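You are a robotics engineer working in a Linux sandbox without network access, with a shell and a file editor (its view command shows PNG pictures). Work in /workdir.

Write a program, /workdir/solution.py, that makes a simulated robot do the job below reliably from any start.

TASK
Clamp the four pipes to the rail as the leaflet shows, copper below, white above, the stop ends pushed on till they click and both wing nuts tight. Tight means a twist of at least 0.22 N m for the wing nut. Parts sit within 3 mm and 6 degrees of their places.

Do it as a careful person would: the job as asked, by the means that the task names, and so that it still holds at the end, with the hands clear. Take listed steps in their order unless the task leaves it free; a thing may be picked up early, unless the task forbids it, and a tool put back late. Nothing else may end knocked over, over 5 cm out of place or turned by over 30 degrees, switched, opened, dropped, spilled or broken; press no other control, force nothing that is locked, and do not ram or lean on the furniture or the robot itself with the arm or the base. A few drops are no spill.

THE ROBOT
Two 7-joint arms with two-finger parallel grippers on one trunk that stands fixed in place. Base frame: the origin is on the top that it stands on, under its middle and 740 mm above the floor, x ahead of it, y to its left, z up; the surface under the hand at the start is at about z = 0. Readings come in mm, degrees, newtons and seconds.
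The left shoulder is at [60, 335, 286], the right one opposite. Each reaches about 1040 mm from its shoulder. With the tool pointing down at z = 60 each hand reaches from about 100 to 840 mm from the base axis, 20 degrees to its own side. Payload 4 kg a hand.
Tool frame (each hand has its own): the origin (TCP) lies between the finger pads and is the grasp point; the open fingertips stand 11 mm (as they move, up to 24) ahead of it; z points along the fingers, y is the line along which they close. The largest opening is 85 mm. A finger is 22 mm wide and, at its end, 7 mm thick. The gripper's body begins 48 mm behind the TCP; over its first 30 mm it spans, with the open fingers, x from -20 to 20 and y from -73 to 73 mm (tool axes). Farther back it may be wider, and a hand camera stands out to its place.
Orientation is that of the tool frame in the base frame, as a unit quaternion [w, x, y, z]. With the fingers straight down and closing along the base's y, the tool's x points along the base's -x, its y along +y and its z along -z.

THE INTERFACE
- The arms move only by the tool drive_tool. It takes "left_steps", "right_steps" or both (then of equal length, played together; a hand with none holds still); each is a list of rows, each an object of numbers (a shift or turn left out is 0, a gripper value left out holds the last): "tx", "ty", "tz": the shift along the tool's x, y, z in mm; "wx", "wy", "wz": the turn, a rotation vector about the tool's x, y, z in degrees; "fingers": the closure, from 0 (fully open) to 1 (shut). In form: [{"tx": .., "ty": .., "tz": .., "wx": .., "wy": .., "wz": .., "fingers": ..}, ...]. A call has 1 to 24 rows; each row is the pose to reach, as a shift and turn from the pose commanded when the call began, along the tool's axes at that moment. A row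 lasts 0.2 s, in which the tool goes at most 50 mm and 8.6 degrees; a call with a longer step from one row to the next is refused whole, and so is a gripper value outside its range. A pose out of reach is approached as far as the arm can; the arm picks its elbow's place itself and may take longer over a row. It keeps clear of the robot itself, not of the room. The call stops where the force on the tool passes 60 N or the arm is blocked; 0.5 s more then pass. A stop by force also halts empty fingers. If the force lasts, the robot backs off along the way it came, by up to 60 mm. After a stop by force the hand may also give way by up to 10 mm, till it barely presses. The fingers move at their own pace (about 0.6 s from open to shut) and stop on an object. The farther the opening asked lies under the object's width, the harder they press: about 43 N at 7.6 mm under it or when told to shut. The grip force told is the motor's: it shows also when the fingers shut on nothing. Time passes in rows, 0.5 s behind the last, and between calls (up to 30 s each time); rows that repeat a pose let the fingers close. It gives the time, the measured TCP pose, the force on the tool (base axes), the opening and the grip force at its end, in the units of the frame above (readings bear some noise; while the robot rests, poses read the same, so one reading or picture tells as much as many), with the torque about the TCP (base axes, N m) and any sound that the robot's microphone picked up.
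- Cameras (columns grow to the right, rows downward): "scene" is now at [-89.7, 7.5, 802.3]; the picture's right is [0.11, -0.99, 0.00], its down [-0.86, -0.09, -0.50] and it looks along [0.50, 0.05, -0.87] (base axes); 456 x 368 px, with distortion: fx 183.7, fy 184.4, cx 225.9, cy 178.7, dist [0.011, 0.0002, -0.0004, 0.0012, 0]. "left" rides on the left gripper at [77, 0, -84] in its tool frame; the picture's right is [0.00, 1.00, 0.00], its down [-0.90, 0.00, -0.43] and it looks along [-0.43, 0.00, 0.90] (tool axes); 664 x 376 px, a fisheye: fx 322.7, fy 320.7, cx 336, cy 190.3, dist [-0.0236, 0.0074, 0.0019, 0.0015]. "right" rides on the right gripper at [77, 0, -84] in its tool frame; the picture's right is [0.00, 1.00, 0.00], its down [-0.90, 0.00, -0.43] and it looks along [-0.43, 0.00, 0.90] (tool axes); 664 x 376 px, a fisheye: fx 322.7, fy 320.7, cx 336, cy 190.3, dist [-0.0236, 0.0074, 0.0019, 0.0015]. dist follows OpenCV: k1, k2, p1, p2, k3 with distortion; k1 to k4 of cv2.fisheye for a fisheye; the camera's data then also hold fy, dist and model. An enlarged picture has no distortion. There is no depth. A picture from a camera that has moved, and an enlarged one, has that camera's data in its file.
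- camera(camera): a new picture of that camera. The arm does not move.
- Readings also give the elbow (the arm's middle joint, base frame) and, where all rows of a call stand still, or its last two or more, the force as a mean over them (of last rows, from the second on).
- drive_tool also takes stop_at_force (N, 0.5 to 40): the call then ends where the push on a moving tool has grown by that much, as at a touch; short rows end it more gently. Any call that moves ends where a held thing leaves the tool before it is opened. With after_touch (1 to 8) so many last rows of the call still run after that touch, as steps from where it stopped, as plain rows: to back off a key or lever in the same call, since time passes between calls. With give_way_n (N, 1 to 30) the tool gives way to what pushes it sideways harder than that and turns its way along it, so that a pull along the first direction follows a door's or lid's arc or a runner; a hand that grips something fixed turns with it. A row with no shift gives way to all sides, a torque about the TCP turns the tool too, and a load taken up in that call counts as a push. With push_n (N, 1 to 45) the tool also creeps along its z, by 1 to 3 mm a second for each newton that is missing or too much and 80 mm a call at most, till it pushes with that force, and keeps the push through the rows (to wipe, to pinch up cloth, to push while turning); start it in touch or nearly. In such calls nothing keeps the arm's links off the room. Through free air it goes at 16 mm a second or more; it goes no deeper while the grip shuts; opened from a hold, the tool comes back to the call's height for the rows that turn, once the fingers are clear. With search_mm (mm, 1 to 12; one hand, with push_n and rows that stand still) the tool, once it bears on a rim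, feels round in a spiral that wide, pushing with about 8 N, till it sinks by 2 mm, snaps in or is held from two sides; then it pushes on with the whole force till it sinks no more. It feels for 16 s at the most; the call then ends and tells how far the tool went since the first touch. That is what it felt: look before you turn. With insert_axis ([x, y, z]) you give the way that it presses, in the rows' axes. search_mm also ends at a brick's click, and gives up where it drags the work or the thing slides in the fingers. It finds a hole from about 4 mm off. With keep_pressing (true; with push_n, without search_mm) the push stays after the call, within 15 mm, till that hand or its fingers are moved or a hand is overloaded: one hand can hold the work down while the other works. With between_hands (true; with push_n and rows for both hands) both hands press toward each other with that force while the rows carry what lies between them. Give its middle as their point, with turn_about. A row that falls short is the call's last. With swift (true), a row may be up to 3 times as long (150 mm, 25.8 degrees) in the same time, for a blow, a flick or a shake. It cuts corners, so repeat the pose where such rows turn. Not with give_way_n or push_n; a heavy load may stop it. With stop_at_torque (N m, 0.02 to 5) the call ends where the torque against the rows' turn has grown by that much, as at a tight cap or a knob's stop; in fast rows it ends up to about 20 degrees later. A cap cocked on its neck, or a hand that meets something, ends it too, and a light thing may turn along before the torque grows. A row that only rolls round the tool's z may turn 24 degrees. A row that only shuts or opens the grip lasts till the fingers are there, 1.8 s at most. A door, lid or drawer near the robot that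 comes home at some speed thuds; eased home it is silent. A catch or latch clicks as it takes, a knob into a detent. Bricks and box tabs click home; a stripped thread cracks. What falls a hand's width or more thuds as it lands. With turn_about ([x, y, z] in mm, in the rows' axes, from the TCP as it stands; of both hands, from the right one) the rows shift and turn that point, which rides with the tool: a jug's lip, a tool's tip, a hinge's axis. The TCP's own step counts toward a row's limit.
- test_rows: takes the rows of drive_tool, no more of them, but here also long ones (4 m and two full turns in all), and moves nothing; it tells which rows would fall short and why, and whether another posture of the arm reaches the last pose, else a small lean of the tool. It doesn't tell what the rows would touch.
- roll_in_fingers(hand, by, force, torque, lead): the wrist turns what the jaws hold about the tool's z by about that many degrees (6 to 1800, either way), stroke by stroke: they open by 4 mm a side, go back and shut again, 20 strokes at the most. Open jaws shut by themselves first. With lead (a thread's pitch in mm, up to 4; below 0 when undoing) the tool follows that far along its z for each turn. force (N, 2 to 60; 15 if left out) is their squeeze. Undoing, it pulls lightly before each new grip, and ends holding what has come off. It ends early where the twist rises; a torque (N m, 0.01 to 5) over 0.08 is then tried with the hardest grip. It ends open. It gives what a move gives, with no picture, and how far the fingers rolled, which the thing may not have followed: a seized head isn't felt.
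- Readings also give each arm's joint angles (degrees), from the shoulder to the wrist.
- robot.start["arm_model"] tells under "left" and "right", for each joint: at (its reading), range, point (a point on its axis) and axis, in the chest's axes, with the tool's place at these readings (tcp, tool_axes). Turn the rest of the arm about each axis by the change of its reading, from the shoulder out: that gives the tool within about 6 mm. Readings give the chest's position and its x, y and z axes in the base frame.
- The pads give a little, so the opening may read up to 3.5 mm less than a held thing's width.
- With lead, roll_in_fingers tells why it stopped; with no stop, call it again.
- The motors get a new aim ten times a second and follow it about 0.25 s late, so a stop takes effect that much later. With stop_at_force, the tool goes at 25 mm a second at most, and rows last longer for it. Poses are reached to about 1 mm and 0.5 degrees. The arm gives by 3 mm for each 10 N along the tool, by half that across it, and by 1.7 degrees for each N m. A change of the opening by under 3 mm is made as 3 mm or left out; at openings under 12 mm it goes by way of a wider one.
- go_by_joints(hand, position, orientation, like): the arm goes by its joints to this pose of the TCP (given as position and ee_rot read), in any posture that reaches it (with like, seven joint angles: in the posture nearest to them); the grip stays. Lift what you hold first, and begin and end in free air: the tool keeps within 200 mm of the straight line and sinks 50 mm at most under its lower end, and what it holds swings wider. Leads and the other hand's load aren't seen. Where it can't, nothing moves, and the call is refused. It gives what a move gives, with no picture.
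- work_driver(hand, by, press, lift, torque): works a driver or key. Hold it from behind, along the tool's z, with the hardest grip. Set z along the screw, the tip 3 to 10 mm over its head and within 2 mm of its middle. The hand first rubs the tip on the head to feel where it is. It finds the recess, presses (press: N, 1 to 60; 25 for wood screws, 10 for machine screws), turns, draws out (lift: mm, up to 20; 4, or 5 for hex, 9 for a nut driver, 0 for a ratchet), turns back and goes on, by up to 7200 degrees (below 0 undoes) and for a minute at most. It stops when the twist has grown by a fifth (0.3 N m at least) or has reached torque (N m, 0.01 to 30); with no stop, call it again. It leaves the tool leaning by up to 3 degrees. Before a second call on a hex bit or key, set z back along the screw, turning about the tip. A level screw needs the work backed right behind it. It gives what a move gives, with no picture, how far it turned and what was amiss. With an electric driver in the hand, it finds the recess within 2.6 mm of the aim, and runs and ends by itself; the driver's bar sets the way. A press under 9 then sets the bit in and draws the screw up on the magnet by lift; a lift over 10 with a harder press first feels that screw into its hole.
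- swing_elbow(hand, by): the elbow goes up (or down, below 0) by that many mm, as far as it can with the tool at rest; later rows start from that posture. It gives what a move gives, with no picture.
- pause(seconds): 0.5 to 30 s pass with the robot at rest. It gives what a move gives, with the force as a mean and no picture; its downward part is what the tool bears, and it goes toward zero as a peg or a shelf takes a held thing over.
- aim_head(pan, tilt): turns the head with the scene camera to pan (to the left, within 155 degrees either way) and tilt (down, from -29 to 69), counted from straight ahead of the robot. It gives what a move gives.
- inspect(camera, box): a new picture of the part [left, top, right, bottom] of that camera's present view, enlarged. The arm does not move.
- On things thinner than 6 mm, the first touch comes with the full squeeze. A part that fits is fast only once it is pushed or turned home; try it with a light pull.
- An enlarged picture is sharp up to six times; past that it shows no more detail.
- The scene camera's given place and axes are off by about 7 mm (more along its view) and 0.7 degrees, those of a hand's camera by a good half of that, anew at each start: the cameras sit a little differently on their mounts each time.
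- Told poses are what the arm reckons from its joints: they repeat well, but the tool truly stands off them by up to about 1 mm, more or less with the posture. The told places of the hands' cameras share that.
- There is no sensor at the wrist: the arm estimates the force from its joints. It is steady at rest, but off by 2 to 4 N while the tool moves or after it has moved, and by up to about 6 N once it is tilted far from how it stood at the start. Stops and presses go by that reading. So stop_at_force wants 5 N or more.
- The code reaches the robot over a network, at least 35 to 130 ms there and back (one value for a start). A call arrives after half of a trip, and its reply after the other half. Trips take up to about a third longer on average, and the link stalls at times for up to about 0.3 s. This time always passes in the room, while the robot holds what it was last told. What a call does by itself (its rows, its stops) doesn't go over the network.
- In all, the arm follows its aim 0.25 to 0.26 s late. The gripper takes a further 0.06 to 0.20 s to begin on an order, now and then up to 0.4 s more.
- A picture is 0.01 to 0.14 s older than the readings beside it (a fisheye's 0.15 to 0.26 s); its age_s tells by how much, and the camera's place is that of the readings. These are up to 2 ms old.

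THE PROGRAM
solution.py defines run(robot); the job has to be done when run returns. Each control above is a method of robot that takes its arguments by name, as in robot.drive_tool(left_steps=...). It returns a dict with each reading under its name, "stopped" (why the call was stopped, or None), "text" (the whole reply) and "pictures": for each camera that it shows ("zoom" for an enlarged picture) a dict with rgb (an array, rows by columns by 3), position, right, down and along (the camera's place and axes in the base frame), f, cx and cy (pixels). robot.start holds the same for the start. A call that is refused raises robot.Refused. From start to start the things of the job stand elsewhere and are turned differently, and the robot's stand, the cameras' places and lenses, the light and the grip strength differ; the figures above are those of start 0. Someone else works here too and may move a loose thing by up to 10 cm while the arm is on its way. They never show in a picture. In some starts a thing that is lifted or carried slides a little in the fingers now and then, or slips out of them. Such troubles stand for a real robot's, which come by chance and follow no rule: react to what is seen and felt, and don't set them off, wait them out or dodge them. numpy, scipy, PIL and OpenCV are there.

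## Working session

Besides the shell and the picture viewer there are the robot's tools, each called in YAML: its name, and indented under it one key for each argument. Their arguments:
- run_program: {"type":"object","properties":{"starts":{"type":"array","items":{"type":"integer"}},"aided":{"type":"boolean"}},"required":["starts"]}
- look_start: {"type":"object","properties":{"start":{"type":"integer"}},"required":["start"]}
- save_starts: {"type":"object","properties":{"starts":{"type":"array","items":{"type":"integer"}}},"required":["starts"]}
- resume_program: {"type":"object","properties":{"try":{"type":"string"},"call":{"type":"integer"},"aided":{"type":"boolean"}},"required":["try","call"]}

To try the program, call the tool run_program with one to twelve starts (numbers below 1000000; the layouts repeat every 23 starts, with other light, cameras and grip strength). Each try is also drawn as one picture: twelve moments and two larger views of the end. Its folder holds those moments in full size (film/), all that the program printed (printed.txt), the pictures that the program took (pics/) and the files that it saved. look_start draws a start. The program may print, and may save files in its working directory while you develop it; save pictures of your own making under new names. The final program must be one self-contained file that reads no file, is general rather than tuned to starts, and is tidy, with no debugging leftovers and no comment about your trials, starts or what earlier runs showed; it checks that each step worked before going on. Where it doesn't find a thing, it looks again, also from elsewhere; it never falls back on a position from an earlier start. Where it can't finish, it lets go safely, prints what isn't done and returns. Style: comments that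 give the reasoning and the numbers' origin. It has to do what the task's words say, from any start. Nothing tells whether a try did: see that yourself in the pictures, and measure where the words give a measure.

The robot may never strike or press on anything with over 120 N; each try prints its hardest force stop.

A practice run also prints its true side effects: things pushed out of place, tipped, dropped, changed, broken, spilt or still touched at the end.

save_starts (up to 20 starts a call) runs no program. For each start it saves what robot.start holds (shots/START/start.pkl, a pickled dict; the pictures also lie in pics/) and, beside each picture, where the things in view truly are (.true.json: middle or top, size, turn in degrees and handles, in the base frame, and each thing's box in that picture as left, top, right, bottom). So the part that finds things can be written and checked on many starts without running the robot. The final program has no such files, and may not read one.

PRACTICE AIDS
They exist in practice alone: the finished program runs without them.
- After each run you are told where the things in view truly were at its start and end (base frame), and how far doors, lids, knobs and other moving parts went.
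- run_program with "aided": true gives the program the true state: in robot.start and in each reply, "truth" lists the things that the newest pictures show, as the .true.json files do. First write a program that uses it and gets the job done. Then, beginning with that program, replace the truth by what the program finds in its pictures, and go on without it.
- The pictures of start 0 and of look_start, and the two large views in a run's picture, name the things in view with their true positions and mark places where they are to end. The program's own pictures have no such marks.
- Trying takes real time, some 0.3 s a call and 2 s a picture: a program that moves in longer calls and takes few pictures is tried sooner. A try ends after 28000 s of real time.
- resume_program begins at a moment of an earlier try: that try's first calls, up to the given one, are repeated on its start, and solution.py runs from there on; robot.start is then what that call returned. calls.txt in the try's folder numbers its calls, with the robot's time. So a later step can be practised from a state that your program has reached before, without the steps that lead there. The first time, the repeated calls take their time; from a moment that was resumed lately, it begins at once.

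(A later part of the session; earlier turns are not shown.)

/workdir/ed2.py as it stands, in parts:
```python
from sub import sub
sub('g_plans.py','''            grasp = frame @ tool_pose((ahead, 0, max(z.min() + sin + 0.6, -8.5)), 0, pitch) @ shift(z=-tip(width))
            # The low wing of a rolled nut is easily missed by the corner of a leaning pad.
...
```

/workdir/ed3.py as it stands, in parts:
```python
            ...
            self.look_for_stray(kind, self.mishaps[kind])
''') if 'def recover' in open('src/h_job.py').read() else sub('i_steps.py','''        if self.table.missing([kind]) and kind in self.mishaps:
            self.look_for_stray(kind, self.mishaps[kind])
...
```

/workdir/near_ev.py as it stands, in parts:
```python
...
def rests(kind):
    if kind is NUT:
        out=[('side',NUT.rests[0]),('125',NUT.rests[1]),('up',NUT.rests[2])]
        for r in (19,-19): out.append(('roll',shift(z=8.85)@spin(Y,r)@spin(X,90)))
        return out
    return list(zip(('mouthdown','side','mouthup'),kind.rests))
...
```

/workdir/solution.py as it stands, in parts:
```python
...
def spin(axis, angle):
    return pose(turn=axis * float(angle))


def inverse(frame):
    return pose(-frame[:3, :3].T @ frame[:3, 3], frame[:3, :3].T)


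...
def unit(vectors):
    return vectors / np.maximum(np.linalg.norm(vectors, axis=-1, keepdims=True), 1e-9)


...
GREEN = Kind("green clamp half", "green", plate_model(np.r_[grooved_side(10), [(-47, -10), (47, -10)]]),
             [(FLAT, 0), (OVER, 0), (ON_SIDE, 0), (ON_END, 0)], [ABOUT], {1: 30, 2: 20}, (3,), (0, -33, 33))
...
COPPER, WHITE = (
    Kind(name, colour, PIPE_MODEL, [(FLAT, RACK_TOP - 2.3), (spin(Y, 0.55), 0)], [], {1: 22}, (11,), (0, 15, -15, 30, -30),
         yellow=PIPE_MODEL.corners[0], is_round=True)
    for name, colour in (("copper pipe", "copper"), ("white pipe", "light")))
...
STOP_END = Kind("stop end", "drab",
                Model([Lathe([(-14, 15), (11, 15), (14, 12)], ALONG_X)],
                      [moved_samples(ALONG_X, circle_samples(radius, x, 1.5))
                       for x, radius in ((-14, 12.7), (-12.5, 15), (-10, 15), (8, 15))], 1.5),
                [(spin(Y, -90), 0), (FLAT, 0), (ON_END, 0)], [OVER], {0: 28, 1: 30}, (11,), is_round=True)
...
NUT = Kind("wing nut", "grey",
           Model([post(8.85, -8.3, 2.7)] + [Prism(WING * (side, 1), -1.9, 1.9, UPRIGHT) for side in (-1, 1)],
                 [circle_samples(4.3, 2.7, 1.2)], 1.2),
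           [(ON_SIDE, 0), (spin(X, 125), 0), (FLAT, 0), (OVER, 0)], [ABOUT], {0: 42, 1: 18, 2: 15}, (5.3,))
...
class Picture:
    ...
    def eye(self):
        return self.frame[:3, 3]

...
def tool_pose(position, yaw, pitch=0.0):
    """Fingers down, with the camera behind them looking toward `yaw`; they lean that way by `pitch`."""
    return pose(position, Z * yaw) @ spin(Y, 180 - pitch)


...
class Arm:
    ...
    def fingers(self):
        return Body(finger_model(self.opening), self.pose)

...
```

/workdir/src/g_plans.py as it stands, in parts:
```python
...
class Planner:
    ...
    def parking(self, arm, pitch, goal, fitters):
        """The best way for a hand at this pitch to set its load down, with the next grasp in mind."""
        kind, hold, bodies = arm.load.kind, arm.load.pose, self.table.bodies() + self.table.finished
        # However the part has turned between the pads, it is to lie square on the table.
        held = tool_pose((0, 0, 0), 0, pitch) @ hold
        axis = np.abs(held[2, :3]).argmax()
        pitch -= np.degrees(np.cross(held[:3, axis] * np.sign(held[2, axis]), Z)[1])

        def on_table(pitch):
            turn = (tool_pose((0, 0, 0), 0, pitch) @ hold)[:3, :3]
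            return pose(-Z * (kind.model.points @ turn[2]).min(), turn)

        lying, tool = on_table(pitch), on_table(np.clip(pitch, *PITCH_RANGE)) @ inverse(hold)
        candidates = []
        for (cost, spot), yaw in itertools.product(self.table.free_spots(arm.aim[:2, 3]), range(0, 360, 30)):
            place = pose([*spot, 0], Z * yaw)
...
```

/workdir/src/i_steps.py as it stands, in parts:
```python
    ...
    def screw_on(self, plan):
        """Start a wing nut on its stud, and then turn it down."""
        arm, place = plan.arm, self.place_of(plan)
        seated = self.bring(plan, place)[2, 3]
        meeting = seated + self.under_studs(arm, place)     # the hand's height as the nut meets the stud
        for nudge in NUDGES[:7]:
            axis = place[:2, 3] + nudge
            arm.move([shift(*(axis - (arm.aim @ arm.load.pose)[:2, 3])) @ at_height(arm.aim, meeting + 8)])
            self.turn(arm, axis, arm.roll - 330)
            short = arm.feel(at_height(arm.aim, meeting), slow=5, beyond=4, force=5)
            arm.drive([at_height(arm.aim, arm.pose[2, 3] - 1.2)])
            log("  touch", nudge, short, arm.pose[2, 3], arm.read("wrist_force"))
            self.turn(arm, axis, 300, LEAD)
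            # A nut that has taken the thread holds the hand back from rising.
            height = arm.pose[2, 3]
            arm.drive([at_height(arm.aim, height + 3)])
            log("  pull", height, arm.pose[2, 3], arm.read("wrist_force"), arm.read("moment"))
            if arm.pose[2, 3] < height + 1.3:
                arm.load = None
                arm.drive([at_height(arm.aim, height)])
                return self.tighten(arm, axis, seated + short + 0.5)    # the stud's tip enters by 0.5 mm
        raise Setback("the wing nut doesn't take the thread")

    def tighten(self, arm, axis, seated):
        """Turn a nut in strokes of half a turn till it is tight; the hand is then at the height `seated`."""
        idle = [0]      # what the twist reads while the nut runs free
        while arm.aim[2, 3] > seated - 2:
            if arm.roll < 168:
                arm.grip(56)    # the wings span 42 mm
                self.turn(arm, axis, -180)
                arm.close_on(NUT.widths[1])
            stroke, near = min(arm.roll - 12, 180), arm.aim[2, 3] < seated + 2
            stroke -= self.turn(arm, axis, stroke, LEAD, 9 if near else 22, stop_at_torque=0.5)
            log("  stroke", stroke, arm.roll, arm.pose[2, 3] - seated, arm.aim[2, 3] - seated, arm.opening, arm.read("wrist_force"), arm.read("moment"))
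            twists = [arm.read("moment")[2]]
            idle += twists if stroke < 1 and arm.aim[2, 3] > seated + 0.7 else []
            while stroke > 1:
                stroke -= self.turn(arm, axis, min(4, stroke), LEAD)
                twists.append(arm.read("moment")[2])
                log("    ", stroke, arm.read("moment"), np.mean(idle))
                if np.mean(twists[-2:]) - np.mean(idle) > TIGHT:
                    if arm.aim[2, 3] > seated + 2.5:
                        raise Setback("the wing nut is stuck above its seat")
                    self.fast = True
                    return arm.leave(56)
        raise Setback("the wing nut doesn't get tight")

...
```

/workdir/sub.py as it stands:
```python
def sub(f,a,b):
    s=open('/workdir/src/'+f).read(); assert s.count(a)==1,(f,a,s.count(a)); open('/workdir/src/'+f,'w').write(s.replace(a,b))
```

```bash
cd /workdir && cat src/c_vision.py src/d_maps.py
```

```text
# ------------------------------------------------------------------------------ vision

class Picture:
    """A picture with its camera's pose (x right, y down, z along the view) and lens."""

    def __init__(self, data, correction=np.eye(4)):
        self.rgb = data["rgb"]
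        axes = np.c_[data["right"], data["down"], data["along"]]
        self.told = pose(data["position"], Rotation.from_matrix(axes).as_matrix())
        self.frame = self.told @ correction
        self.focal = np.array([data["f"], data.get("fy", data["f"])])
        self.centre = np.array([data["cx"], data["cy"]]) - 0.5     # told from the corner, not the middle, of a pixel
        self.fisheye = data["dist"] if data.get("model") == "fisheye" else None
        self.blurs = {}

    def corrected(self, correction):
        picture = copy.copy(self)
        picture.frame = self.told @ correction
        return picture

    @property
    def eye(self):
        return self.frame[:3, 3]

    def project(self, points, frame=None):
        local = apply(inverse(self.frame if frame is None else frame), points)
        if self.fisheye is None:
            return local[..., :2] / np.maximum(local[..., 2:], 1) * self.focal + self.centre
        radius = np.maximum(np.linalg.norm(local[..., :2], axis=-1, keepdims=True), 1e-9)
        angle = np.arctan2(radius, local[..., 2:])
        bent = angle * (1 + sum(k * angle ** (2 * i + 2) for i, k in enumerate(self.fisheye)))
        return local[..., :2] / radius * bent * self.focal + self.centre

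    def shows(self, pixels, margin=3):
        return ((pixels > margin) & (pixels < np.array(self.rgb.shape[1::-1]) - 1 - margin)).all(-1)

    def pixels_per_mm(self, point):
        return self.focal[0] / np.linalg.norm(point - self.eye)

    def blurred(self, blur):
        if blur not in self.blurs:
            self.blurs[blur] = cv2.GaussianBlur(self.rgb.astype(np.float32), (0, 0), blur)
        return self.blurs[blur]


def tones(colours):
    """Log brightness and two log colour ratios. Logs make edges in the dark count, and the
    ratios weigh double because shadows and highlights hardly change them."""
    return np.log(colours + 20) @ np.float32([[1 / 3, 2, 0], [1 / 3, -2, 2], [1 / 3, 0, -2]])


def sample(image, pixels):
    pixels = pixels.astype(np.float32)
    return cv2.remap(image, pixels[..., 0], pixels[..., 1], cv2.INTER_LINEAR, borderMode=cv2.BORDER_REPLICATE)


def visible_edges(picture, model, frame, screens):
    """The model's edge points that the picture should show, with the edges' normals in it.
    Screens are pairs of a model and its pose that may stand in front."""
    samples = model.edges(apply(inverse(frame), picture.eye))
    points = apply(frame, samples[:, :3])
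    pixels = picture.project(points)
    along = picture.project(apply(frame, samples[:, :3] + 0.1 * samples[:, 3:])) - pixels
    # An edge that points at the camera has no direction in the picture.
    keep = picture.shows(pixels) & (np.linalg.norm(along, axis=1) > 0.03 * picture.pixels_per_mm(frame[:3, 3]))
    for other, place in [(model, frame)] + list(screens):
        back = inverse(place)
        keep[keep] = ~other.hides(apply(back, points[keep]), apply(back, picture.eye))
    return samples[keep, :3], unit(along[keep] @ [[0, 1], [-1, 0]])


EDGE_CONTRAST = 0.06    # tone step per pixel of a clear edge; the wood's grain stays under a third of it


def edge_offsets(picture, pixels, normals, reach):
    """For each point, the distance along its normal to the most likely edge, and that edge's clearness."""
    steps = np.arange(-np.ceil(reach) - 2, np.ceil(reach) + 3)
    lines = pixels[:, None] + steps[:, None] * normals[:, None]
    sideways = normals[:, None] @ [[0, -1], [1, 0]]
    profiles = sum(sample(picture.blurred(0.8), lines + k * sideways) for k in (-1.5, 0, 1.5)) / 3
    slope, rise = (np.linalg.norm(values[:, 2:] - values[:, :-2], axis=2) / 2 for values in (tones(profiles), profiles))
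    before, here, after = slope[:, :-2], slope[:, 1:-1], slope[:, 2:]
    merit = np.sqrt(here) * ((here >= before) & (here > after)) * np.exp(-(steps[2:-2] / reach) ** 2)
    rows, best = np.arange(len(pixels)), merit.argmax(1)
    clearness = np.clip(1.5 * here[rows, best] / EDGE_CONTRAST - 0.5, 0, 1) * (merit[rows, best] > 0)
    # Logs draw a blurred edge toward its dark side, so its exact place is the peak of the plain slope.
    before, here, after = (np.log(rise[rows, best + k] + 0.1) for k in range(3))
    fraction = (before - after) / np.minimum(2 * (before + after - 2 * here), -0.1)
    return steps[2:-2][best] + np.clip(fraction, -1.5, 1.5), clearness * picture.shows(pixels)


FIXED = 0.001           # the slack of what may not change


class Fit:
    """A model's pose, fitted to the edges in a picture.

    The pose may differ from the guess by a shift and turn in the axes of `about`; `slack` gives
    the spread expected of each of these six numbers. If `trials` lists such differences, the fit
    begins at the best of them. `support` is the share of the visible edges that were found;
    `merit` also counts how many they are, so as to choose among ways in which a thing may lie.
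    """

    def __init__(self, picture, model, guess, about, slack, screens=(), trials=None):
        self.picture, self.about, self.local = picture, about, inverse(about) @ guess
        self.change, self.pose, self.support, self.merit = np.zeros(6), guess, 0.0, -np.inf
        self.points, self.normals = visible_edges(picture, model, guess, screens)
        self.scale = picture.pixels_per_mm(guess[:3, 3])
        if trials is not None and len(self.points) >= 12:
            self.change = self.best_trial(trials, np.array(slack, float))
        for reach in (2.5, 1.5, 0.8):
            self.points, self.normals = visible_edges(picture, model, self.placed(self.change), screens)
            if len(self.points) < 12:
                return
            for _ in range(3):
                self.improve(max(reach * self.scale, 2.0), np.array(slack, float))
        self.pose = self.placed(self.change)
        pixels = self.pixels(self.change)
        tolerance = max(0.5 * self.scale, 1.2)
        offsets, clearness = edge_offsets(picture, pixels, self.normals, 1.5 * tolerance)
        self.found = pixels + offsets[:, None] * self.normals
        self.weights = clearness * (np.abs(offsets) < tolerance)
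        self.support, self.merit = self.weights.mean(), (self.weights - 0.6).sum()

    def placed(self, change):
        return self.about @ untwist(change) @ self.local

    def pixels(self, change):
        return self.picture.project(apply(self.placed(change), self.points))

    def best_trial(self, trials, slack):
        """The trial whose edges lie on the most contrast, seen blurred by about the trials' spacing."""
        blur = max(round(0.7 * self.scale), 1)
        image = self.picture.blurred(blur)
        stride = max(1, len(self.points) // 200)
        points, normals = apply(self.local, self.points[::stride]), self.normals[::stride]
        turns = Rotation.from_rotvec(trials[:, 3:], degrees=True).as_matrix()
        pixels = self.picture.project(apply(self.about, points @ turns.transpose(0, 2, 1) + trials[:, None, :3]))
        steps = tones(sample(image, pixels + blur * normals)) - tones(sample(image, pixels - blur * normals))
        contrast = np.tanh(np.linalg.norm(steps, axis=2) / (5 * EDGE_CONTRAST)) * self.picture.shows(pixels)
        return trials[np.argmax(contrast.mean(1) - 0.003 * ((trials / slack) ** 2).sum(1))]

    def improve(self, reach, slack):
        """One robust Gauss-Newton step toward the edges found within reach."""
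        pixels = self.pixels(self.change)
        offsets, clearness = edge_offsets(self.picture, pixels, self.normals, reach)
        slopes = np.stack([((self.pixels(self.change + 0.01 * row) - pixels) * self.normals).sum(1) / 0.01
                           for row in np.eye(6)], 1)
        weights = clearness / (1 + (offsets / (0.35 * reach)) ** 2) / (0.5 * self.scale) ** 2
        normal = slopes.T @ (weights[:, None] * slopes) + np.diag(slack ** -2)
        self.change = self.change + np.linalg.solve(normal, slopes.T @ (weights * offsets) - self.change / slack ** 2)


def calibrate(fits, rail):
    """A hand camera's offset from its told pose, and the rail's pose as this arm reckons it,
    from free fits of the rail in pictures taken from several sides."""
    def unpack(numbers):
        return untwist(numbers[:6]), pose(rail[:3, 3] * (1, 1, 0) + numbers[6:9], Z * (heading(rail[:3, 0]) + numbers[9]))

    def misfit(numbers):
        correction, place = unpack(numbers)
        # The spreads are those given for the camera's mount and for the arm's reckoning.
        parts = [numbers[:3] / 4, numbers[3:6] / 0.5, numbers[8:9] / 0.3, numbers[10:] / 0.25]
        for fit, error in zip(fits, numbers[10:].reshape(-1, 3)):
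            camera = shift(*error) @ fit.picture.told @ correction
            pixels = fit.picture.project(apply(place, fit.points), camera)
            parts.append(((pixels - fit.found) * fit.normals).sum(1) * fit.weights / 1.5)
        return np.concatenate(parts)

    return unpack(least_squares(misfit, np.zeros(10 + 3 * len(fits))).x)


# ------------------------------------------------------------- finding things on the table

CELL = 1.5                                  # mm; about a pixel of a survey picture
MAP_CORNER = np.array([-300.0, -700.0])     # the map covers all that the hands can reach
GROUND = grid(np.arange(-700, 700, CELL), np.arange(-300, 1000, CELL), [0])[:, [1, 0, 2]].reshape(934, -1, 3)


def to_cells(points):
    return (np.asarray(points)[..., :2] - MAP_CORNER) / CELL


def disc(radius):
    return cv2.getStructuringElement(cv2.MORPH_ELLIPSE, (2 * round(radius / CELL) + 1,) * 2)


def largest_outline(mask):
    outlines = cv2.findContours(mask.astype(np.uint8), cv2.RETR_EXTERNAL, cv2.CHAIN_APPROX_SIMPLE)[0]
    return cv2.convexHull(max(outlines, key=cv2.contourArea)) if outlines else None


def halo(points, margin, count=48):
    """Points spread evenly along a loop that runs round the given ones at a margin."""
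    angles = np.linspace(0, 2 * np.pi, 25)
    ways = np.c_[np.cos(angles), np.sin(angles)]
    loop = points[(points @ ways.T).argmax(0)] + margin * ways
    lengths = np.r_[0, np.cumsum(np.linalg.norm(np.diff(loop, axis=0), axis=1))]
    stations = np.linspace(0, lengths[-1], count, endpoint=False)
    return np.c_[np.interp(stations, lengths, loop[:, 0]), np.interp(stations, lengths, loop[:, 1])]


def sort_colours(picture, pixels):
    """For each colour, which of an array of places in the picture show it."""
    logs = np.log(picture.blurred(0.6) + 8)
    shades = np.dstack([logs.mean(2), -np.diff(logs, axis=2)])
    # The wood's own colour takes out the cast of the light and the camera. Against it, grey lies
    # at -0.19 in log red over green and at -0.38 in log green over blue.
    woody = cv2.inRange(shades, (4.2, 0.1, 0.25), (6, 0.45, 0.8)) > 0
    wood = np.median(shades[woody], axis=0) if woody.any() else np.float32([4.9, 0.21, 0.39])
    light, red, warm = sample(shades - wood, pixels).transpose(2, 0, 1)
    green = (red < -0.25) & (red - warm / 2 < -0.18)
    grey = (0.19 * red + 0.38 * warm < -0.09) & ~green
    drab = grey | (light < -1.6) & ~green   # grey or black
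    return {"wood": (np.abs(red) < 0.12) & (warm > -0.15) & (warm < 0.25) & (light > -0.9), "green": green,
            "drab": drab, "dark": drab & (light < -0.2), "grey": grey & (light > -1.3), "light": grey & (light > -0.45),
            "copper": red > 0.25, "yellow": (warm > 0.3) & (np.abs(red) < 0.25)}


class View:
    """A wide picture, laid flat on the table's plane and sorted into colours."""

    def __init__(self, picture, screens):
        self.picture, self.eye = picture, picture.eye
        pixels = picture.project(GROUND)
        # The fisheye's rim is dark, and flatter than 53 degrees things hide each other.
        self.open = (picture.shows(pixels) & (np.linalg.norm(pixels - picture.centre, axis=2) < 330)
                     & (np.linalg.norm(GROUND[..., :2] - self.eye[:2], axis=2) < 1.3 * self.eye[2])).astype(np.uint8)
        for body in screens:
            self.cover(body)
        self.colours = sort_colours(picture, pixels)

    def flat(self, points):
        """The cells in front of which the camera sees these points."""
        heights = self.eye[2] - points[:, 2:]
        return to_cells(self.eye[:2] + (points[:, :2] - self.eye[:2]) * self.eye[2] / heights)

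    def cover(self, body, margin=4):
        """Leave out what a known body hides."""
        for skin in body.model.skins:
            points = apply(body.pose, skin)
            points = points[points[:, 2] < self.eye[2] - 25]
            if len(points):
                outline = cv2.convexHull(self.flat(points).round().astype(np.int32))
                cv2.fillConvexPoly(self.open, outline, 0)
                cv2.polylines(self.open, [outline], True, 0, round(2 * margin / CELL))

    def share(self, *colours):
        return (np.any([self.colours[colour] for colour in colours], axis=0) & (self.open > 0)).astype(np.float32)

    def filled(self, body, share):
        """The mean of a share over a body's outline."""
        return sample(share, self.flat(apply(body.pose, body.model.core))[None]).mean()

    def seeds(self, colour, region):
        """The middles of the colour's blobs: where it is denser than round about."""
        share = self.share(colour) * region
        density = cv2.GaussianBlur(share, (0, 0), 9 / CELL) - 0.5 * cv2.blur(share, (round(90 / CELL),) * 2)
        peaks = density == cv2.dilate(density, np.ones((round(32 / CELL),) * 2, np.uint8))
        return np.argwhere((density > 0.2) & peaks)[:, ::-1] * CELL + MAP_CORNER

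    def match(self, kind, rest, seed, share, yellow):
        """The pose near a seed in which a thing's outline is best filled with its colour, and free of
        it outside; and the difference of the two shares, as a score. A rough search leads a fine one."""
        marked = kind.yellow is not None
        anchor = kind.yellow.mean(0) if marked else np.zeros(3)
        rest = shift(*-apply(rest, anchor)[:2]) @ rest
        spot = seed + (self.eye[:2] - seed) * apply(rest, anchor)[2] / self.eye[2]
        reach = 10 if marked else 0.6 * kind.model.radius
        step = min(30, np.degrees(12 / np.linalg.norm(apply(rest, kind.model.points)[:, :2], axis=1).max()))
        yaws = np.arange(0, 360 if marked else 180, step)
        for shifts in (grid(*[span(reach, reach / 4)] * 2), grid(*[span(reach / 4, reach / 12)] * 2)):
            def mean(image, cells):
                return sample(image, cells + shifts[:, None] / CELL).mean(1)

            scores = []
            for yaw in yaws:
                place = pose([*spot, 0], Z * yaw) @ rest
                scores.append(mean(share, self.flat(apply(place, kind.model.core)))
                              - mean(share, halo(self.flat(apply(place, kind.model.points)), 4 / CELL)))
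                if marked:
                    scores[-1] *= np.minimum(2 * mean(yellow, self.flat(apply(place, (kind.yellow + anchor) / 2))), 1)
            best = np.unravel_index(np.argmax(scores), np.shape(scores))
            spot, yaw = spot + shifts[best[1]], yaws[best[0]]
            yaws = yaw + span(step / 2, step / 4)
        return np.max(scores), pose([*spot, 0], Z * yaw) @ rest

    def find(self, kinds, top, least=0.42):
        """The things of these kinds on the table's top, best first; a sure one hides its place from the later ones.
        The small kinds look alike, so for that one of them has to be beyond doubt."""
        matches, found, region = [], [], cv2.dilate(top, np.ones((25, 25), np.uint8))
        for kind in kinds:
            # The floor beyond the top may have the same colour, so that counts for less there.
            shares = self.share(*kind.colours) * np.float32(0.6 + 0.4 * top), self.share("yellow")
            for seed in self.seeds(kind.colours[-1], region):
                rests = [self.match(kind, kind.rests[0], seed, *shares)]
                if least / 2 < rests[0][0]:
                    rests += [self.match(kind, rest, seed, *shares) for rest in kind.rests[1:]]
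                best = max(score for score, _ in rests)
                if best > least:
                    matches.append((best, kind, [place for score, place in rests if score > 0.75 * best]))
        for score, kind, guesses in sorted(matches, key=lambda match: -match[0]):
            if self.filled(Body(kind.model, guesses[0]), self.share(*kind.colours)) > 0.5:
                # From afar, heights are hard to tell, so the likeliest one stands if it fits at all.
                fit = best_fit(self.picture, kind, [guess for guess in guesses if abs(guess - guesses[0])[2, 3] < 0.5])
                if fit.support < 0.55:
                    fit = best_fit(self.picture, kind, guesses)
                found.append(Part(kind, fit.pose, score * fit.support, guesses))
                if found[-1].trust > (CERTAIN if kind in SMALL else SURE):
                    self.cover(found[-1].body)
        return found


POSSIBLE, SURE, CERTAIN = 0.22, 0.45, 0.6   # of a part's trust


class Part:
    """A thing on the table; `trust` says from 0 to 1 how well it has been recognised, and
    `guesses` are other ways in which it may lie. A stray part has fallen, and may lie anyhow."""

    def __init__(self, kind, place, trust=1.0, guesses=(), stray=False):
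        self.kind, self.pose, self.trust, self.guesses, self.stray = kind, place, trust, list(guesses), stray

    @property
    def body(self):
        return Body(self.kind.model, self.pose)

    @property
    def core(self):
        return apply(self.pose, self.kind.model.core)

    @property
    def rank(self):
        """Which of two finds in one place is to stand. A stretch of a pipe may pass for a smaller part."""
        return self.trust * (1.4 if self.kind.model is PIPE_MODEL else 1)

    def overlaps(self, other):
        """Whether, seen from above, a third of either part lies on the other."""
        near = np.linalg.norm((self.core[:, None] - other.core)[..., :2], axis=2) < 6
        return max(near.any(0).mean(), near.any(1).mean()) > 1 / 3


def best_fit(picture, kind, guesses, screens=(), reach=4):
    """The best fit of a thing that rests on something level. An outline hardly tells its ends apart,
    nor a small thing's sides, so the guesses are also tried turned round."""
    turn, fits = min(np.degrees(reach / kind.model.radius), 16), []
    yaws = range(0, 360, 90) if kind in SMALL else (0,) if kind.yellow is not None else (0, 180)
    for guess, yaw in itertools.product(guesses, yaws):
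        place = pose(guess[:3, 3], spin(Z, yaw)[:3, :3] @ guess[:3, :3])
        # A nut on its side may roll by 20 degrees, till a wing meets the table.
        rolls = np.degrees(np.arcsin(place[2, 0])) + span(20, 20) if kind is NUT and abs(place[2, 2]) < 0.5 else [0]
        trials = grid(span(reach, 1.3), span(reach, 1.3), [0], [0], rolls, span(turn, turn / 2))
        # A percent of error in its distance would put a pipe's ends out of the fit's tolerance. So it
        # may float a little, and is afterward brought back to its height along the line of sight.
        floating = 1 if kind.model is PIPE_MODEL else FIXED
        fit = Fit(picture, kind.model, place, level(place),
                  [reach, reach, floating, FIXED, np.ptp(rolls) / 2 + FIXED, 2 * turn], screens, trials)
        sight = fit.pose[:3, 3] - picture.eye
        fit.pose = shift(*-sight * fit.change[2] / sight[2]) @ fit.pose
        fit.merit -= 10 * max(abs(fit.change[2]) - 4, 0)
        fits.append(fit)
    # The first guess is the likeliest, and another has to beat it clearly.
    return max(fits, key=lambda fit: fit.merit + (0.06 * len(fit.points) if fit in fits[:len(yaws)] else 0))
```

```bash
cd /workdir && cat src/d_stray.py src/f_table.py; cat fault.py
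```

```text
# ---------------------------------------------------------- finding a part that has fallen

GREYS = {"drab", "dark", "grey", "light"}
FALL = 170.0    # a part stays this near to where it left the hand


class Sighting:
    """A picture's evidence for a part of some kind: 1 where it shows the part's colour, -1 where it
    doesn't, and less where the floor or known things account for that colour, or may hide the part.
    `top` is the map of the table's top; `things` are pairs of a body and its colour, from the lowest up."""

    def __init__(self, picture, kind, top, things):
        self.picture, self.screens = picture, [body for body, _ in things]
        height, width = picture.rgb.shape[:2]
        pixels = grid(range(height), range(width))[:, ::-1].reshape(height, width, 2)
        colours = sort_colours(picture, pixels)
        rays = np.dstack([(pixels - picture.centre) / picture.focal, np.ones((height, width))]) @ picture.frame[:3, :3].T
        alike = 1 - sample(top, to_cells(picture.eye + rays * picture.eye[2] / np.maximum(-rays[..., 2:], 0.01)))
        covered = np.zeros_like(alike)
        for (model, place), colour in things:
            for corners in model.corners:
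                points = apply(place, corners)
                points[:, 2] = np.minimum(points[:, 2], picture.eye[2] - 40)
                outline = cv2.convexHull(np.clip(picture.project(points), -5000, 5000).round().astype(np.int32))
                cv2.fillConvexPoly(covered, outline, 1)
                cv2.fillConvexPoly(alike, outline, int(colour == kind.colours[0] or {colour, kind.colours[0]} <= GREYS))
        alike = cv2.dilate(alike, np.ones((7, 7), np.uint8))
        matches = np.any([colours[colour] for colour in kind.colours], axis=0)
        image = np.where(matches, 1 - 0.9 * alike, 0.5 * covered - 1).astype(np.float32)
        self.image = cv2.GaussianBlur(np.pad(image[1:-1, 1:-1], 1), (0, 0), 1.5)

    def fit(self, model, place, reach):
        """A fit in all six ways; with a reach, the place is first searched for that far."""
        turn = min(np.degrees(reach / model.radius), 14)
        trials = grid(*[span(reach, reach / 3)] * 2, [0], *[span(turn, turn)] * 2, span(turn, turn / 2)) if reach > 2 else None
        return Fit(self.picture, model, place, pose(place[:3, 3], self.picture.frame[:3, :3]),
                   [reach, reach, 1.5 * reach, 2 * turn, 2 * turn, turn], self.screens, trials)


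def evidence(sightings, points):
    return np.mean([sample(sighting.image, sighting.picture.project(points)) for sighting in sightings], axis=0)


def stray_seeds(sightings, centre, count=3):
    """The places in space on which the pictures agree best."""
    points = grid(span(FALL, 5), span(FALL, 5), np.arange(2, 135, 5)) + centre * (1, 1, 0)
    side = len(span(FALL, 5))
    volume = np.maximum(evidence(sightings, points.reshape(side ** 2, -1, 3)), 0) ** 2
    density, seeds = gaussian_filter(volume.reshape(side, side, -1), 1.8).ravel(), []
    while len(seeds) < count and density.max() > 0.02:
        seeds.append(points[density.argmax()])
        density[np.linalg.norm(points - seeds[-1], axis=1) < 45] = 0
    return seeds


def stray_guesses(sightings, model, seed, count=12):
    """Poses near a seed that put the model's core on the evidence, and a shell round it off it.
    The best of many random poses are each improved by random steps of falling size."""
    random = np.random.default_rng(0)
    shell = np.vstack(model.skins)[random.integers(sum(map(len, model.skins)), size=len(model.core))]
    shell += 5 * unit(shell - model.core[np.linalg.norm(shell[:, None] - model.core, axis=2).argmin(1)])

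    def merit(turns, places):
        core, around = (points @ turns.as_matrix().swapaxes(1, 2) + places[:, None] for points in (model.core, shell))
        return (evidence(sightings, core) - np.maximum(evidence(sightings, around), 0) / 2 - (core[..., 2] < 0)).mean(1)

    levers = np.linalg.norm(np.ptp(model.points, axis=0) * (1 - np.eye(3)), axis=1) / 2
    turns, places = Rotation.random(12000, random), seed + random.normal(0, 4 + model.radius / 5, (12000, 3))
    best = np.argsort(-merit(turns, places))[:80]
    turns, places = turns[best], places[best]
    for size in (12, 9, 7, 5, 4, 3, 2, 1.5):
        parents, steps = np.repeat(np.arange(80), 40), random.normal(0, size / 2, (80 * 40, 6))
        steps[::40] = 0
        turns = turns[parents] * Rotation.from_rotvec(steps[:, 3:] / levers)
        places = places[parents] + steps[:, :3]
        merits = merit(turns, places)
        best = merits.reshape(80, 40).argmax(1) + 40 * np.arange(80)
        turns, places, merits = turns[best], places[best], merits[best]
    return [pose(places[i], turns[i].as_matrix()) for i in np.argsort(-merits)[:count]]


def agree(fits, place):
    """The one pose that best suits the edges that were found in several pictures."""
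    def misfit(change):
        return np.concatenate([change / 10] + [
            ((fit.picture.project(apply(place @ untwist(change), fit.points)) - fit.found) * fit.normals).sum(1) * fit.weights
            for fit in fits if fit.support])

    return place @ untwist(least_squares(misfit, np.zeros(6), loss="cauchy", f_scale=2, max_nfev=15).x)


def find_stray(kind, sightings, centre):
    """A part that may lie anyhow and on anything, or None."""
    found = []
    for seed in stray_seeds(sightings, centre):
        guesses = stray_guesses(sightings, kind.model, seed)
        if kind is STOP_END:    # its outline hardly tells which way it points
            guesses += [pose(guesses[0][:3, 3], turn) for turn in (Y * 90, Y * -90, *np.outer(range(0, 360, 30), Z))]
        for place in guesses:
            for reach in (5, 2):
                place = agree([sighting.fit(kind.model, place, reach) for sighting in sightings], place)
            support = np.mean([sighting.fit(kind.model, place, 0.2).support for sighting in sightings])
            found.append((support, evidence(sightings, apply(place, kind.model.core)[None]).mean(), place))
    log("stray", kind.name, sorted([(round(a, 2), round(b, 2)) for a, b, _ in found])[::-1][:5])
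    support, colour, place = max(found, key=lambda entry: entry[0] + entry[1] / 2, default=(0, 0, None))
    if support < 0.6 or colour < 0.1:
        return None
    # The height is good to about 4 mm, so what is that near to the table lies on it.
    bottom = apply(place, kind.model.points)[:, 2].min()
    return Part(kind, shift(z=-bottom * (bottom < 4)) @ place, stray=True)


# ------------------------------------------------------------------ what is on the table

# The robot's own mast (foot, plate and pole) and the columns of its arms, measured in the hands' pictures.
ROBOT_BODIES = [Body(Model([post(51, 0, 80), block(-116, 66, -25, 25, 78, 104), post(18, 104, 118, shift(-88)),
                            post(17, 0, 700, pose((-5, 0, 100), Y * -11))]), FLAT),
                *(Body(Model([post(50, 0, 200), post(58, 200, 350)]), shift(60, y)) for y in (-332, 332))]
# The wood that a pipe or a cover starts on, in that part's frame.
RACK = Model([block(-92, 92, -48, 48, -25, -15), block(-92, -68, -48, 48, -25, -5), block(68, 92, -48, 48, -25, -5)])
BATTEN = Model([block(-14, 14, -35, 35, -16, -2)])
# What the pipes, the stop ends and the fingers round them pass through or hide, in the rail's frame.
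WORKSPACE = Model([block(-146, 180, -64, 64, 0, 120)])
NEEDED = {GREEN: 4, BLACK: 2, COVER: 2, COPPER: 2, WHITE: 2, STOP_END: 4, NUT: 2}


class Table:
    """All that has been seen of the table and the things on it."""

    def __init__(self):
        self.bare = np.zeros(GROUND.shape[:2], bool)    # where wood has been seen
        self.top = np.zeros(GROUND.shape[:2], np.uint8)
        self.rail, self.leaflet, self.stands = None, [], []
        self.loose, self.fitted = [], []                # the poses of fitted parts are in the rail's frame

    def assembly(self, rail=None, without=None):
        rail = self.rail if rail is None else rail
        return [] if rail is None else [Body(RAIL.model, rail)] + [
            Body(part.kind.model, rail @ part.pose) for part in self.fitted if part is not without]

    def bodies(self, without=None, trust=0):
        return (ROBOT_BODIES + self.leaflet + self.stands + self.assembly()
                + [part.body for part in self.loose if part is not without and part.trust > trust])

    def things(self):
        """The bodies that aren't wooden, each with its colour, from the lowest up."""
        parts = [(part.body, part.kind.colours[0]) for part in self.loose if part.trust > CERTAIN]
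        return (parts + list(zip(self.assembly(), ["grey"] + [part.kind.colours[0] for part in self.fitted]))
                + [(body, "grey") for body in ROBOT_BODIES + self.leaflet])

    @property
    def workspace(self):
        return Body(WORKSPACE, self.rail)

    @property
    def finished(self):
        """The assembly as it will be in the end."""
        return [Body(kind.model, self.rail @ goal) for kind, goal in STEPS]

    def missing(self, kinds):
        parts = self.fitted + [part for part in self.loose if part.trust > SURE]
        return [kind for kind in kinds if sum(part.kind is kind for part in parts) < NEEDED[kind]]

    def map(self, view):
        """Add the wood that a view shows. The top is the outline round the largest stretch of it."""
        self.bare |= cv2.morphologyEx(view.share("wood"), cv2.MORPH_OPEN, disc(4)) > 0
        outline = largest_outline(self.bare)
        if outline is not None:
            self.top = cv2.fillConvexPoly(np.zeros_like(self.top), outline, 1)

    def find_leaflet(self):
        """The leaflet hides the largest part of the top. Its foot is that part's longest side toward
        the rail, and from there it leans back at 45 degrees."""
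        hidden = self.top & ~self.bare
        cv2.circle(hidden, to_cells(self.rail[:3, 3]).astype(int).tolist(), round(160 / CELL), 0, -1)
        outline = largest_outline(cv2.morphologyEx(hidden, cv2.MORPH_OPEN, disc(20)))
        if outline is None:
            return
        corners = cv2.approxPolyDP(outline, 8 / CELL, True)[:, 0] * CELL + MAP_CORNER
        sides = np.roll(corners, -1, 0) - corners
        middles, backs = corners + sides / 2, sides @ [[0, 1], [-1, 0]]
        backs *= np.sign((backs * (corners.mean(0) - middles)).sum(1))[:, None]
        foot = (backs * unit(middles - self.rail[:2, 3])).sum(1).argmax()
        half = max(np.linalg.norm(sides[foot]), 420) / 2 + 25
        slope = pose([*middles[foot], 0], Z * heading(backs[foot])) @ spin(Y, -47)
        self.leaflet = [Body(Model([block(-3, 420, -half, half, -60, 0)]), slope)]

    def note(self, view):
        """Bring the list of loose parts up to date with a view."""
        for body in self.leaflet + self.assembly():
            view.cover(body)
        wood = view.share("wood")
        self.loose = [part for part in self.loose if view.filled(part.body, wood) < 0.6]
        for part in self.loose:
            if part.trust > CERTAIN and view.filled(part.body, wood) < 0.2:
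                view.cover(part.body)
        # Large things first, since a corner of one may pass for a small one.
        for kinds in ([COPPER, WHITE], [GREEN], [BLACK, COVER], [STOP_END, NUT]):
            for part in view.find(kinds, self.top):
                self.add(part)

    def holds(self, part):
        return sample(self.top, to_cells(part.core)[None]).mean() > 0.7

    def add(self, part):
        """Take a find into the list, unless it is off the top or a better one is in its place."""
        if part.trust < POSSIBLE or not self.holds(part):
            return
        rivals = [other for other in self.loose if part.overlaps(other)]
        if all(part.rank > other.rank for other in rivals):
            self.loose = [other for other in self.loose if other not in rivals] + [part]
            stand = {COPPER: RACK, WHITE: RACK, COVER: BATTEN}.get(part.kind)
            if stand and part.trust > SURE and not self.fitted:
                self.stands = [body for body in self.stands if gap(body.pose, part.pose)[0] > 20]
                self.stands.append(Body(stand, level(part.pose) @ shift(z=part.kind.rests[0][2, 3] - part.pose[2, 3])))

    def free_spots(self, origin):
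        """A few places to set a part down, with their costs: roomy, well inside the top, handy for
        both arms and not far from where the part comes from."""
        spots = grid(np.arange(160, 660, 35), np.arange(-280, 300, 35))
        spots = spots[sample(cv2.erode(self.top, disc(55)), to_cells(spots)[None])[0] > 0]
        rings = [circle_samples(radius, 5, 15)[:, :3] for radius in (10, 30, 50, 70, 90)]
        bodies, costs = self.bodies() + [self.workspace], []
        for spot in spots:
            free = next((count for count, ring in enumerate(rings) if clearance(ring + [*spot, 0], bodies) < 12), len(rings))
            costs.append(len(rings) - free + np.linalg.norm(spot - (380, 30)) / 200 + np.linalg.norm(spot - origin) / 400)
        chosen = []
        for index in np.argsort(costs):
            if len(chosen) < 4 and all(np.linalg.norm(spots[index] - spot) > 70 for _, spot in chosen):
                chosen.append((costs[index], spots[index]))
        return chosen


# fault.py seed nut:6 full:3 ... : build the drop test (other starts run plain)
import sys,pickle,numpy as np,subprocess
m={tuple(float(x) for x in np.round(pickle.load(open(f'/workdir/shots/{i.split(":")[1]}/start.pkl','rb'))['pictures']['scene']['position'],0)):i.split(':')[0] for i in sys.argv[2:]}
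subprocess.run(['/workdir/build.sh','x_log.py'])
open('/workdir/solution.py','a').write(open('/workdir/x_fault.py').read().replace('__MODES__',repr(m)).replace('__SEED__',sys.argv[1]))
```

```bash
cd /workdir && cp -r src src_043 && python - <<'E'
from sub import sub
sub('g_plans.py','''        # However the part has turned between the pads, it is to lie square on the table.
        held = tool_pose((0, 0, 0), 0, pitch) @ hold
        axis = np.abs(held[2, :3]).argmax()
        pitch -= np.degrees(np.cross(held[:3, axis] * np.sign(held[2, axis]), Z)[1])
''','''        # However the part has turned between the pads, it is to lie square on the table, or in one of its rests.
        ups = np.vstack([np.eye(3), -np.eye(3)] + [(rest @ twin)[2, :3] for rest in kind.rests for twin in kind.twins])
        ups = ups @ (tool_pose((0, 0, 0), 0, pitch) @ hold)[:3, :3].T
        pitch += np.degrees(np.arcsin(ups[ups[:, 2].argmax(), 0]))
''')
sub('i_steps.py','''                return self.tighten(arm, axis, seated + short + 0.5)    # the stud's tip enters by 0.5 mm
''','''                # A touch is good to about a millimetre; beyond that, the nut has slid in the fingers.
                return self.tighten(arm, axis, seated + short - np.clip(short, -1.5, 1))
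''')
sub('i_steps.py','while arm.aim[2, 3] > seated - 2:','while arm.aim[2, 3] > seated - 3:')
E
./build.sh x_log.py && python - <<'E'
import numpy as np, importlib, solution as S
from solution import *
# old vs new correction
rng=np.random.default_rng(0)
for kind in (GREEN,NUT,STOP_END,WHITE):
  for rest in kind.rests:
    for tilt in (0,7,-12):
        g=tool_pose((0,0,10),90*(kind is NUT),15); hold=inverse(g)@ (spin(unit(g[:3,1]),tilt)@rest)
        pitch=15; held=tool_pose((0,0,0),0,pitch)@hold
        axis=np.abs(held[2,:3]).argmax(); old=pitch-np.degrees(np.cross(held[:3,axis]*np.sign(held[2,axis]),Z)[1])
        ups=np.vstack([np.eye(3),-np.eye(3)]+[(r@t)[2,:3] for r in kind.rests for t in kind.twins]); ups=ups@held[:3,:3].T
        new=pitch+np.degrees(np.arcsin(ups[ups[:,2].argmax(),0]))
        print(kind.name,tilt,round(old,1),round(new,1),end=' | ')
    print()
E
```

```text
2330 solution.py
green clamp half 0 15.0 15.0 | green clamp half 7 22.0 22.0 | green clamp half -12 3.1 3.0 | 
green clamp half 0 15.0 15.0 | green clamp half 7 22.0 22.0 | green clamp half -12 3.1 3.0 | 
green clamp half 0 15.0 15.0 | green clamp half 7 22.0 22.0 | green clamp half -12 3.1 3.0 | 
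green clamp half 0 15.0 15.0 | green clamp half 7 22.0 22.0 | green clamp half -12 3.1 3.0 | 
wing nut 0 15.0 15.0 | wing nut 7 22.0 22.0 | wing nut -12 3.1 3.0 | 
wing nut 0 -17.9 15.0 | wing nut 7 -11.9 22.0 | wing nut -12 54.1 3.0 | 
wing nut 0 15.0 15.0 | wing nut 7 22.0 22.0 | wing nut -12 3.1 3.0 | 
wing nut 0 15.0 15.0 | wing nut 7 22.0 22.0 | wing nut -12 3.1 3.0 | 
stop end 0 15.0 15.0 | stop end 7 22.0 22.0 | stop end -12 3.1 3.0 | 
stop end 0 15.0 15.0 | stop end 7 22.0 22.0 | stop end -12 3.1 3.0 | 
stop end 0 15.0 15.0 | stop end 7 22.0 22.0 | stop end -12 3.1 3.0 | 
white pipe 0 15.0 15.0 | white pipe 7 22.0 21.4 | white pipe -12 3.1 3.0 | 
white pipe 0 15.5 15.0 | white pipe 7 22.5 22.0 | white pipe -12 3.6 3.6 | 
```

```bash
cd /workdir && grep -n '.\{121,\}' src/*.py | grep -v '^\S*\s*log(\|keep_sighting(' ; python -m pyflakes --version 2>&1 | head -1; python -m pycodestyle --version 2>&1 | head -1
```

```text
src/b_models.py:251:                    for x, radius in ((-PIPE_END, 12.6), (-110.5, 13.3), (118, PIPE_RADIUS), (PIPE_END, PIPE_RADIUS))], 5.0)
src/b_models.py:263:    Kind(name, colour, PIPE_MODEL, [(FLAT, RACK_TOP - 2.3), (spin(Y, 0.55), 0)], [], {1: 22}, (11,), (0, 15, -15, 30, -30),
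src/c_vision.py:158:        return untwist(numbers[:6]), pose(rail[:3, 3] * (1, 1, 0) + numbers[6:9], Z * (heading(rail[:3, 0]) + numbers[9]))
src/d_stray.py:17:        rays = np.dstack([(pixels - picture.centre) / picture.focal, np.ones((height, width))]) @ picture.frame[:3, :3].T
src/d_stray.py:35:        trials = grid(*[span(reach, reach / 3)] * 2, [0], *[span(turn, turn)] * 2, span(turn, turn / 2)) if reach > 2 else None
src/d_stray.py:86:            ((fit.picture.project(apply(place @ untwist(change), fit.points)) - fit.found) * fit.normals).sum(1) * fit.weights
src/e_arms.py:95:            frames[:, :3, :3] = frames[:, :3, :3] @ Rotation.from_rotvec(np.outer(angles, axis), degrees=True).as_matrix()
src/e_arms.py:116:                steps = slopes.swapaxes(1, 2) @ np.linalg.solve(slopes @ slopes.swapaxes(1, 2) + 1e-4 * np.eye(6), errors[..., None])
src/e_arms.py:126:        return along * unit(line) + np.sqrt(self.UPPER_ARM ** 2 - along ** 2) * unit(Z - line * line[2] / length ** 2), line
src/e_arms.py:138:        margins = np.array([np.hypot(wrist[0], wrist[1]) - 60, self.shoulder[0] + wrist[0] / across + 10 if across > 0.85 else 70])
src/e_arms.py:315:        pixels = Picture(self.lens).project(apply(body.pose, body.model.points), self.pose @ self.mount @ self.correction)
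src/f_table.py:113:            free = next((count for count, ring in enumerate(rings) if clearance(ring + [*spot, 0], bodies) < 12), len(rings))
src/f_table.py:114:            costs.append(len(rings) - free + np.linalg.norm(spot - (380, 30)) / 200 + np.linalg.norm(spot - origin) / 400)
src/g_plans.py:58:            for facing, offset, pitch, dip in itertools.product((-90, 90), kind.offsets, range(-45, 46, 15), (8, 5, 1.5, 0)):
src/g_plans.py:62:                    cost = abs(offset) / 25 + abs(pitch) / 15 + (8 - dip) / 2 + slope * (50 if on_wings(kind, width) else 5)
src/g_plans.py:104:        options.append(((max(9 - least, 0) / 4) ** 2 + (margins[0] - margin) / 8 if least > 2 else np.inf, width + margin))
src/g_plans.py:161:            for cost, grasp, hold, width, pitch, after in tipping_grasps(kind, part.pose, tippings(kind)) if turns else ():
src/g_plans.py:210:            if clearance(plan.part.body.points, bodies + [self.table.workspace]) < 10 or not self.table.holds(plan.part):
src/h_job.py:41:        for height, detour, turn in itertools.product((0, 165, 210, 280, 380), detours, least_turn + np.array([-360, 0, 360])):
src/i_steps.py:19:                    self.go_to_any(arm, [arm.lookout(point, arm.bearing(point) + roll, pitch, 320) for pitch in (0, 12)])
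src/i_steps.py:21:                    sightings.append(Sighting(picture, kind, self.table.top, self.table.things() + [(arm.fingers, "dark")]))
src/i_steps.py:46:                                                             for rest in part.kind.rests for yaw in (0, 30, 60)], screens, 15)
src/i_steps.py:318:        reply = self.arms[0].call("drive_tool", **{f"{arm.side}_steps": [arm.row(goal)] * 2 for arm, goal in goals.items()})
src/i_steps.py:394:                self.go_to_any(arm, [arm.lookout(point, yaw + turn, pitch, 300) for turn in (-90, 90) for pitch in (0, -15)])
src/i_steps.py:450:        grasps = [(cost, raised(level(arm.rail @ place) @ relative, 1)) for cost, relative, suits in plain_grasps(kind) if suits]
src/i_steps.py:499:                    {STOP_END: self.push_on, NUT: self.screw_on, COPPER: self.lay, WHITE: self.lay}.get(kind, self.thread)(plan)
python3.13: No module named pyflakes
python3.13: No module named pycodestyle
```

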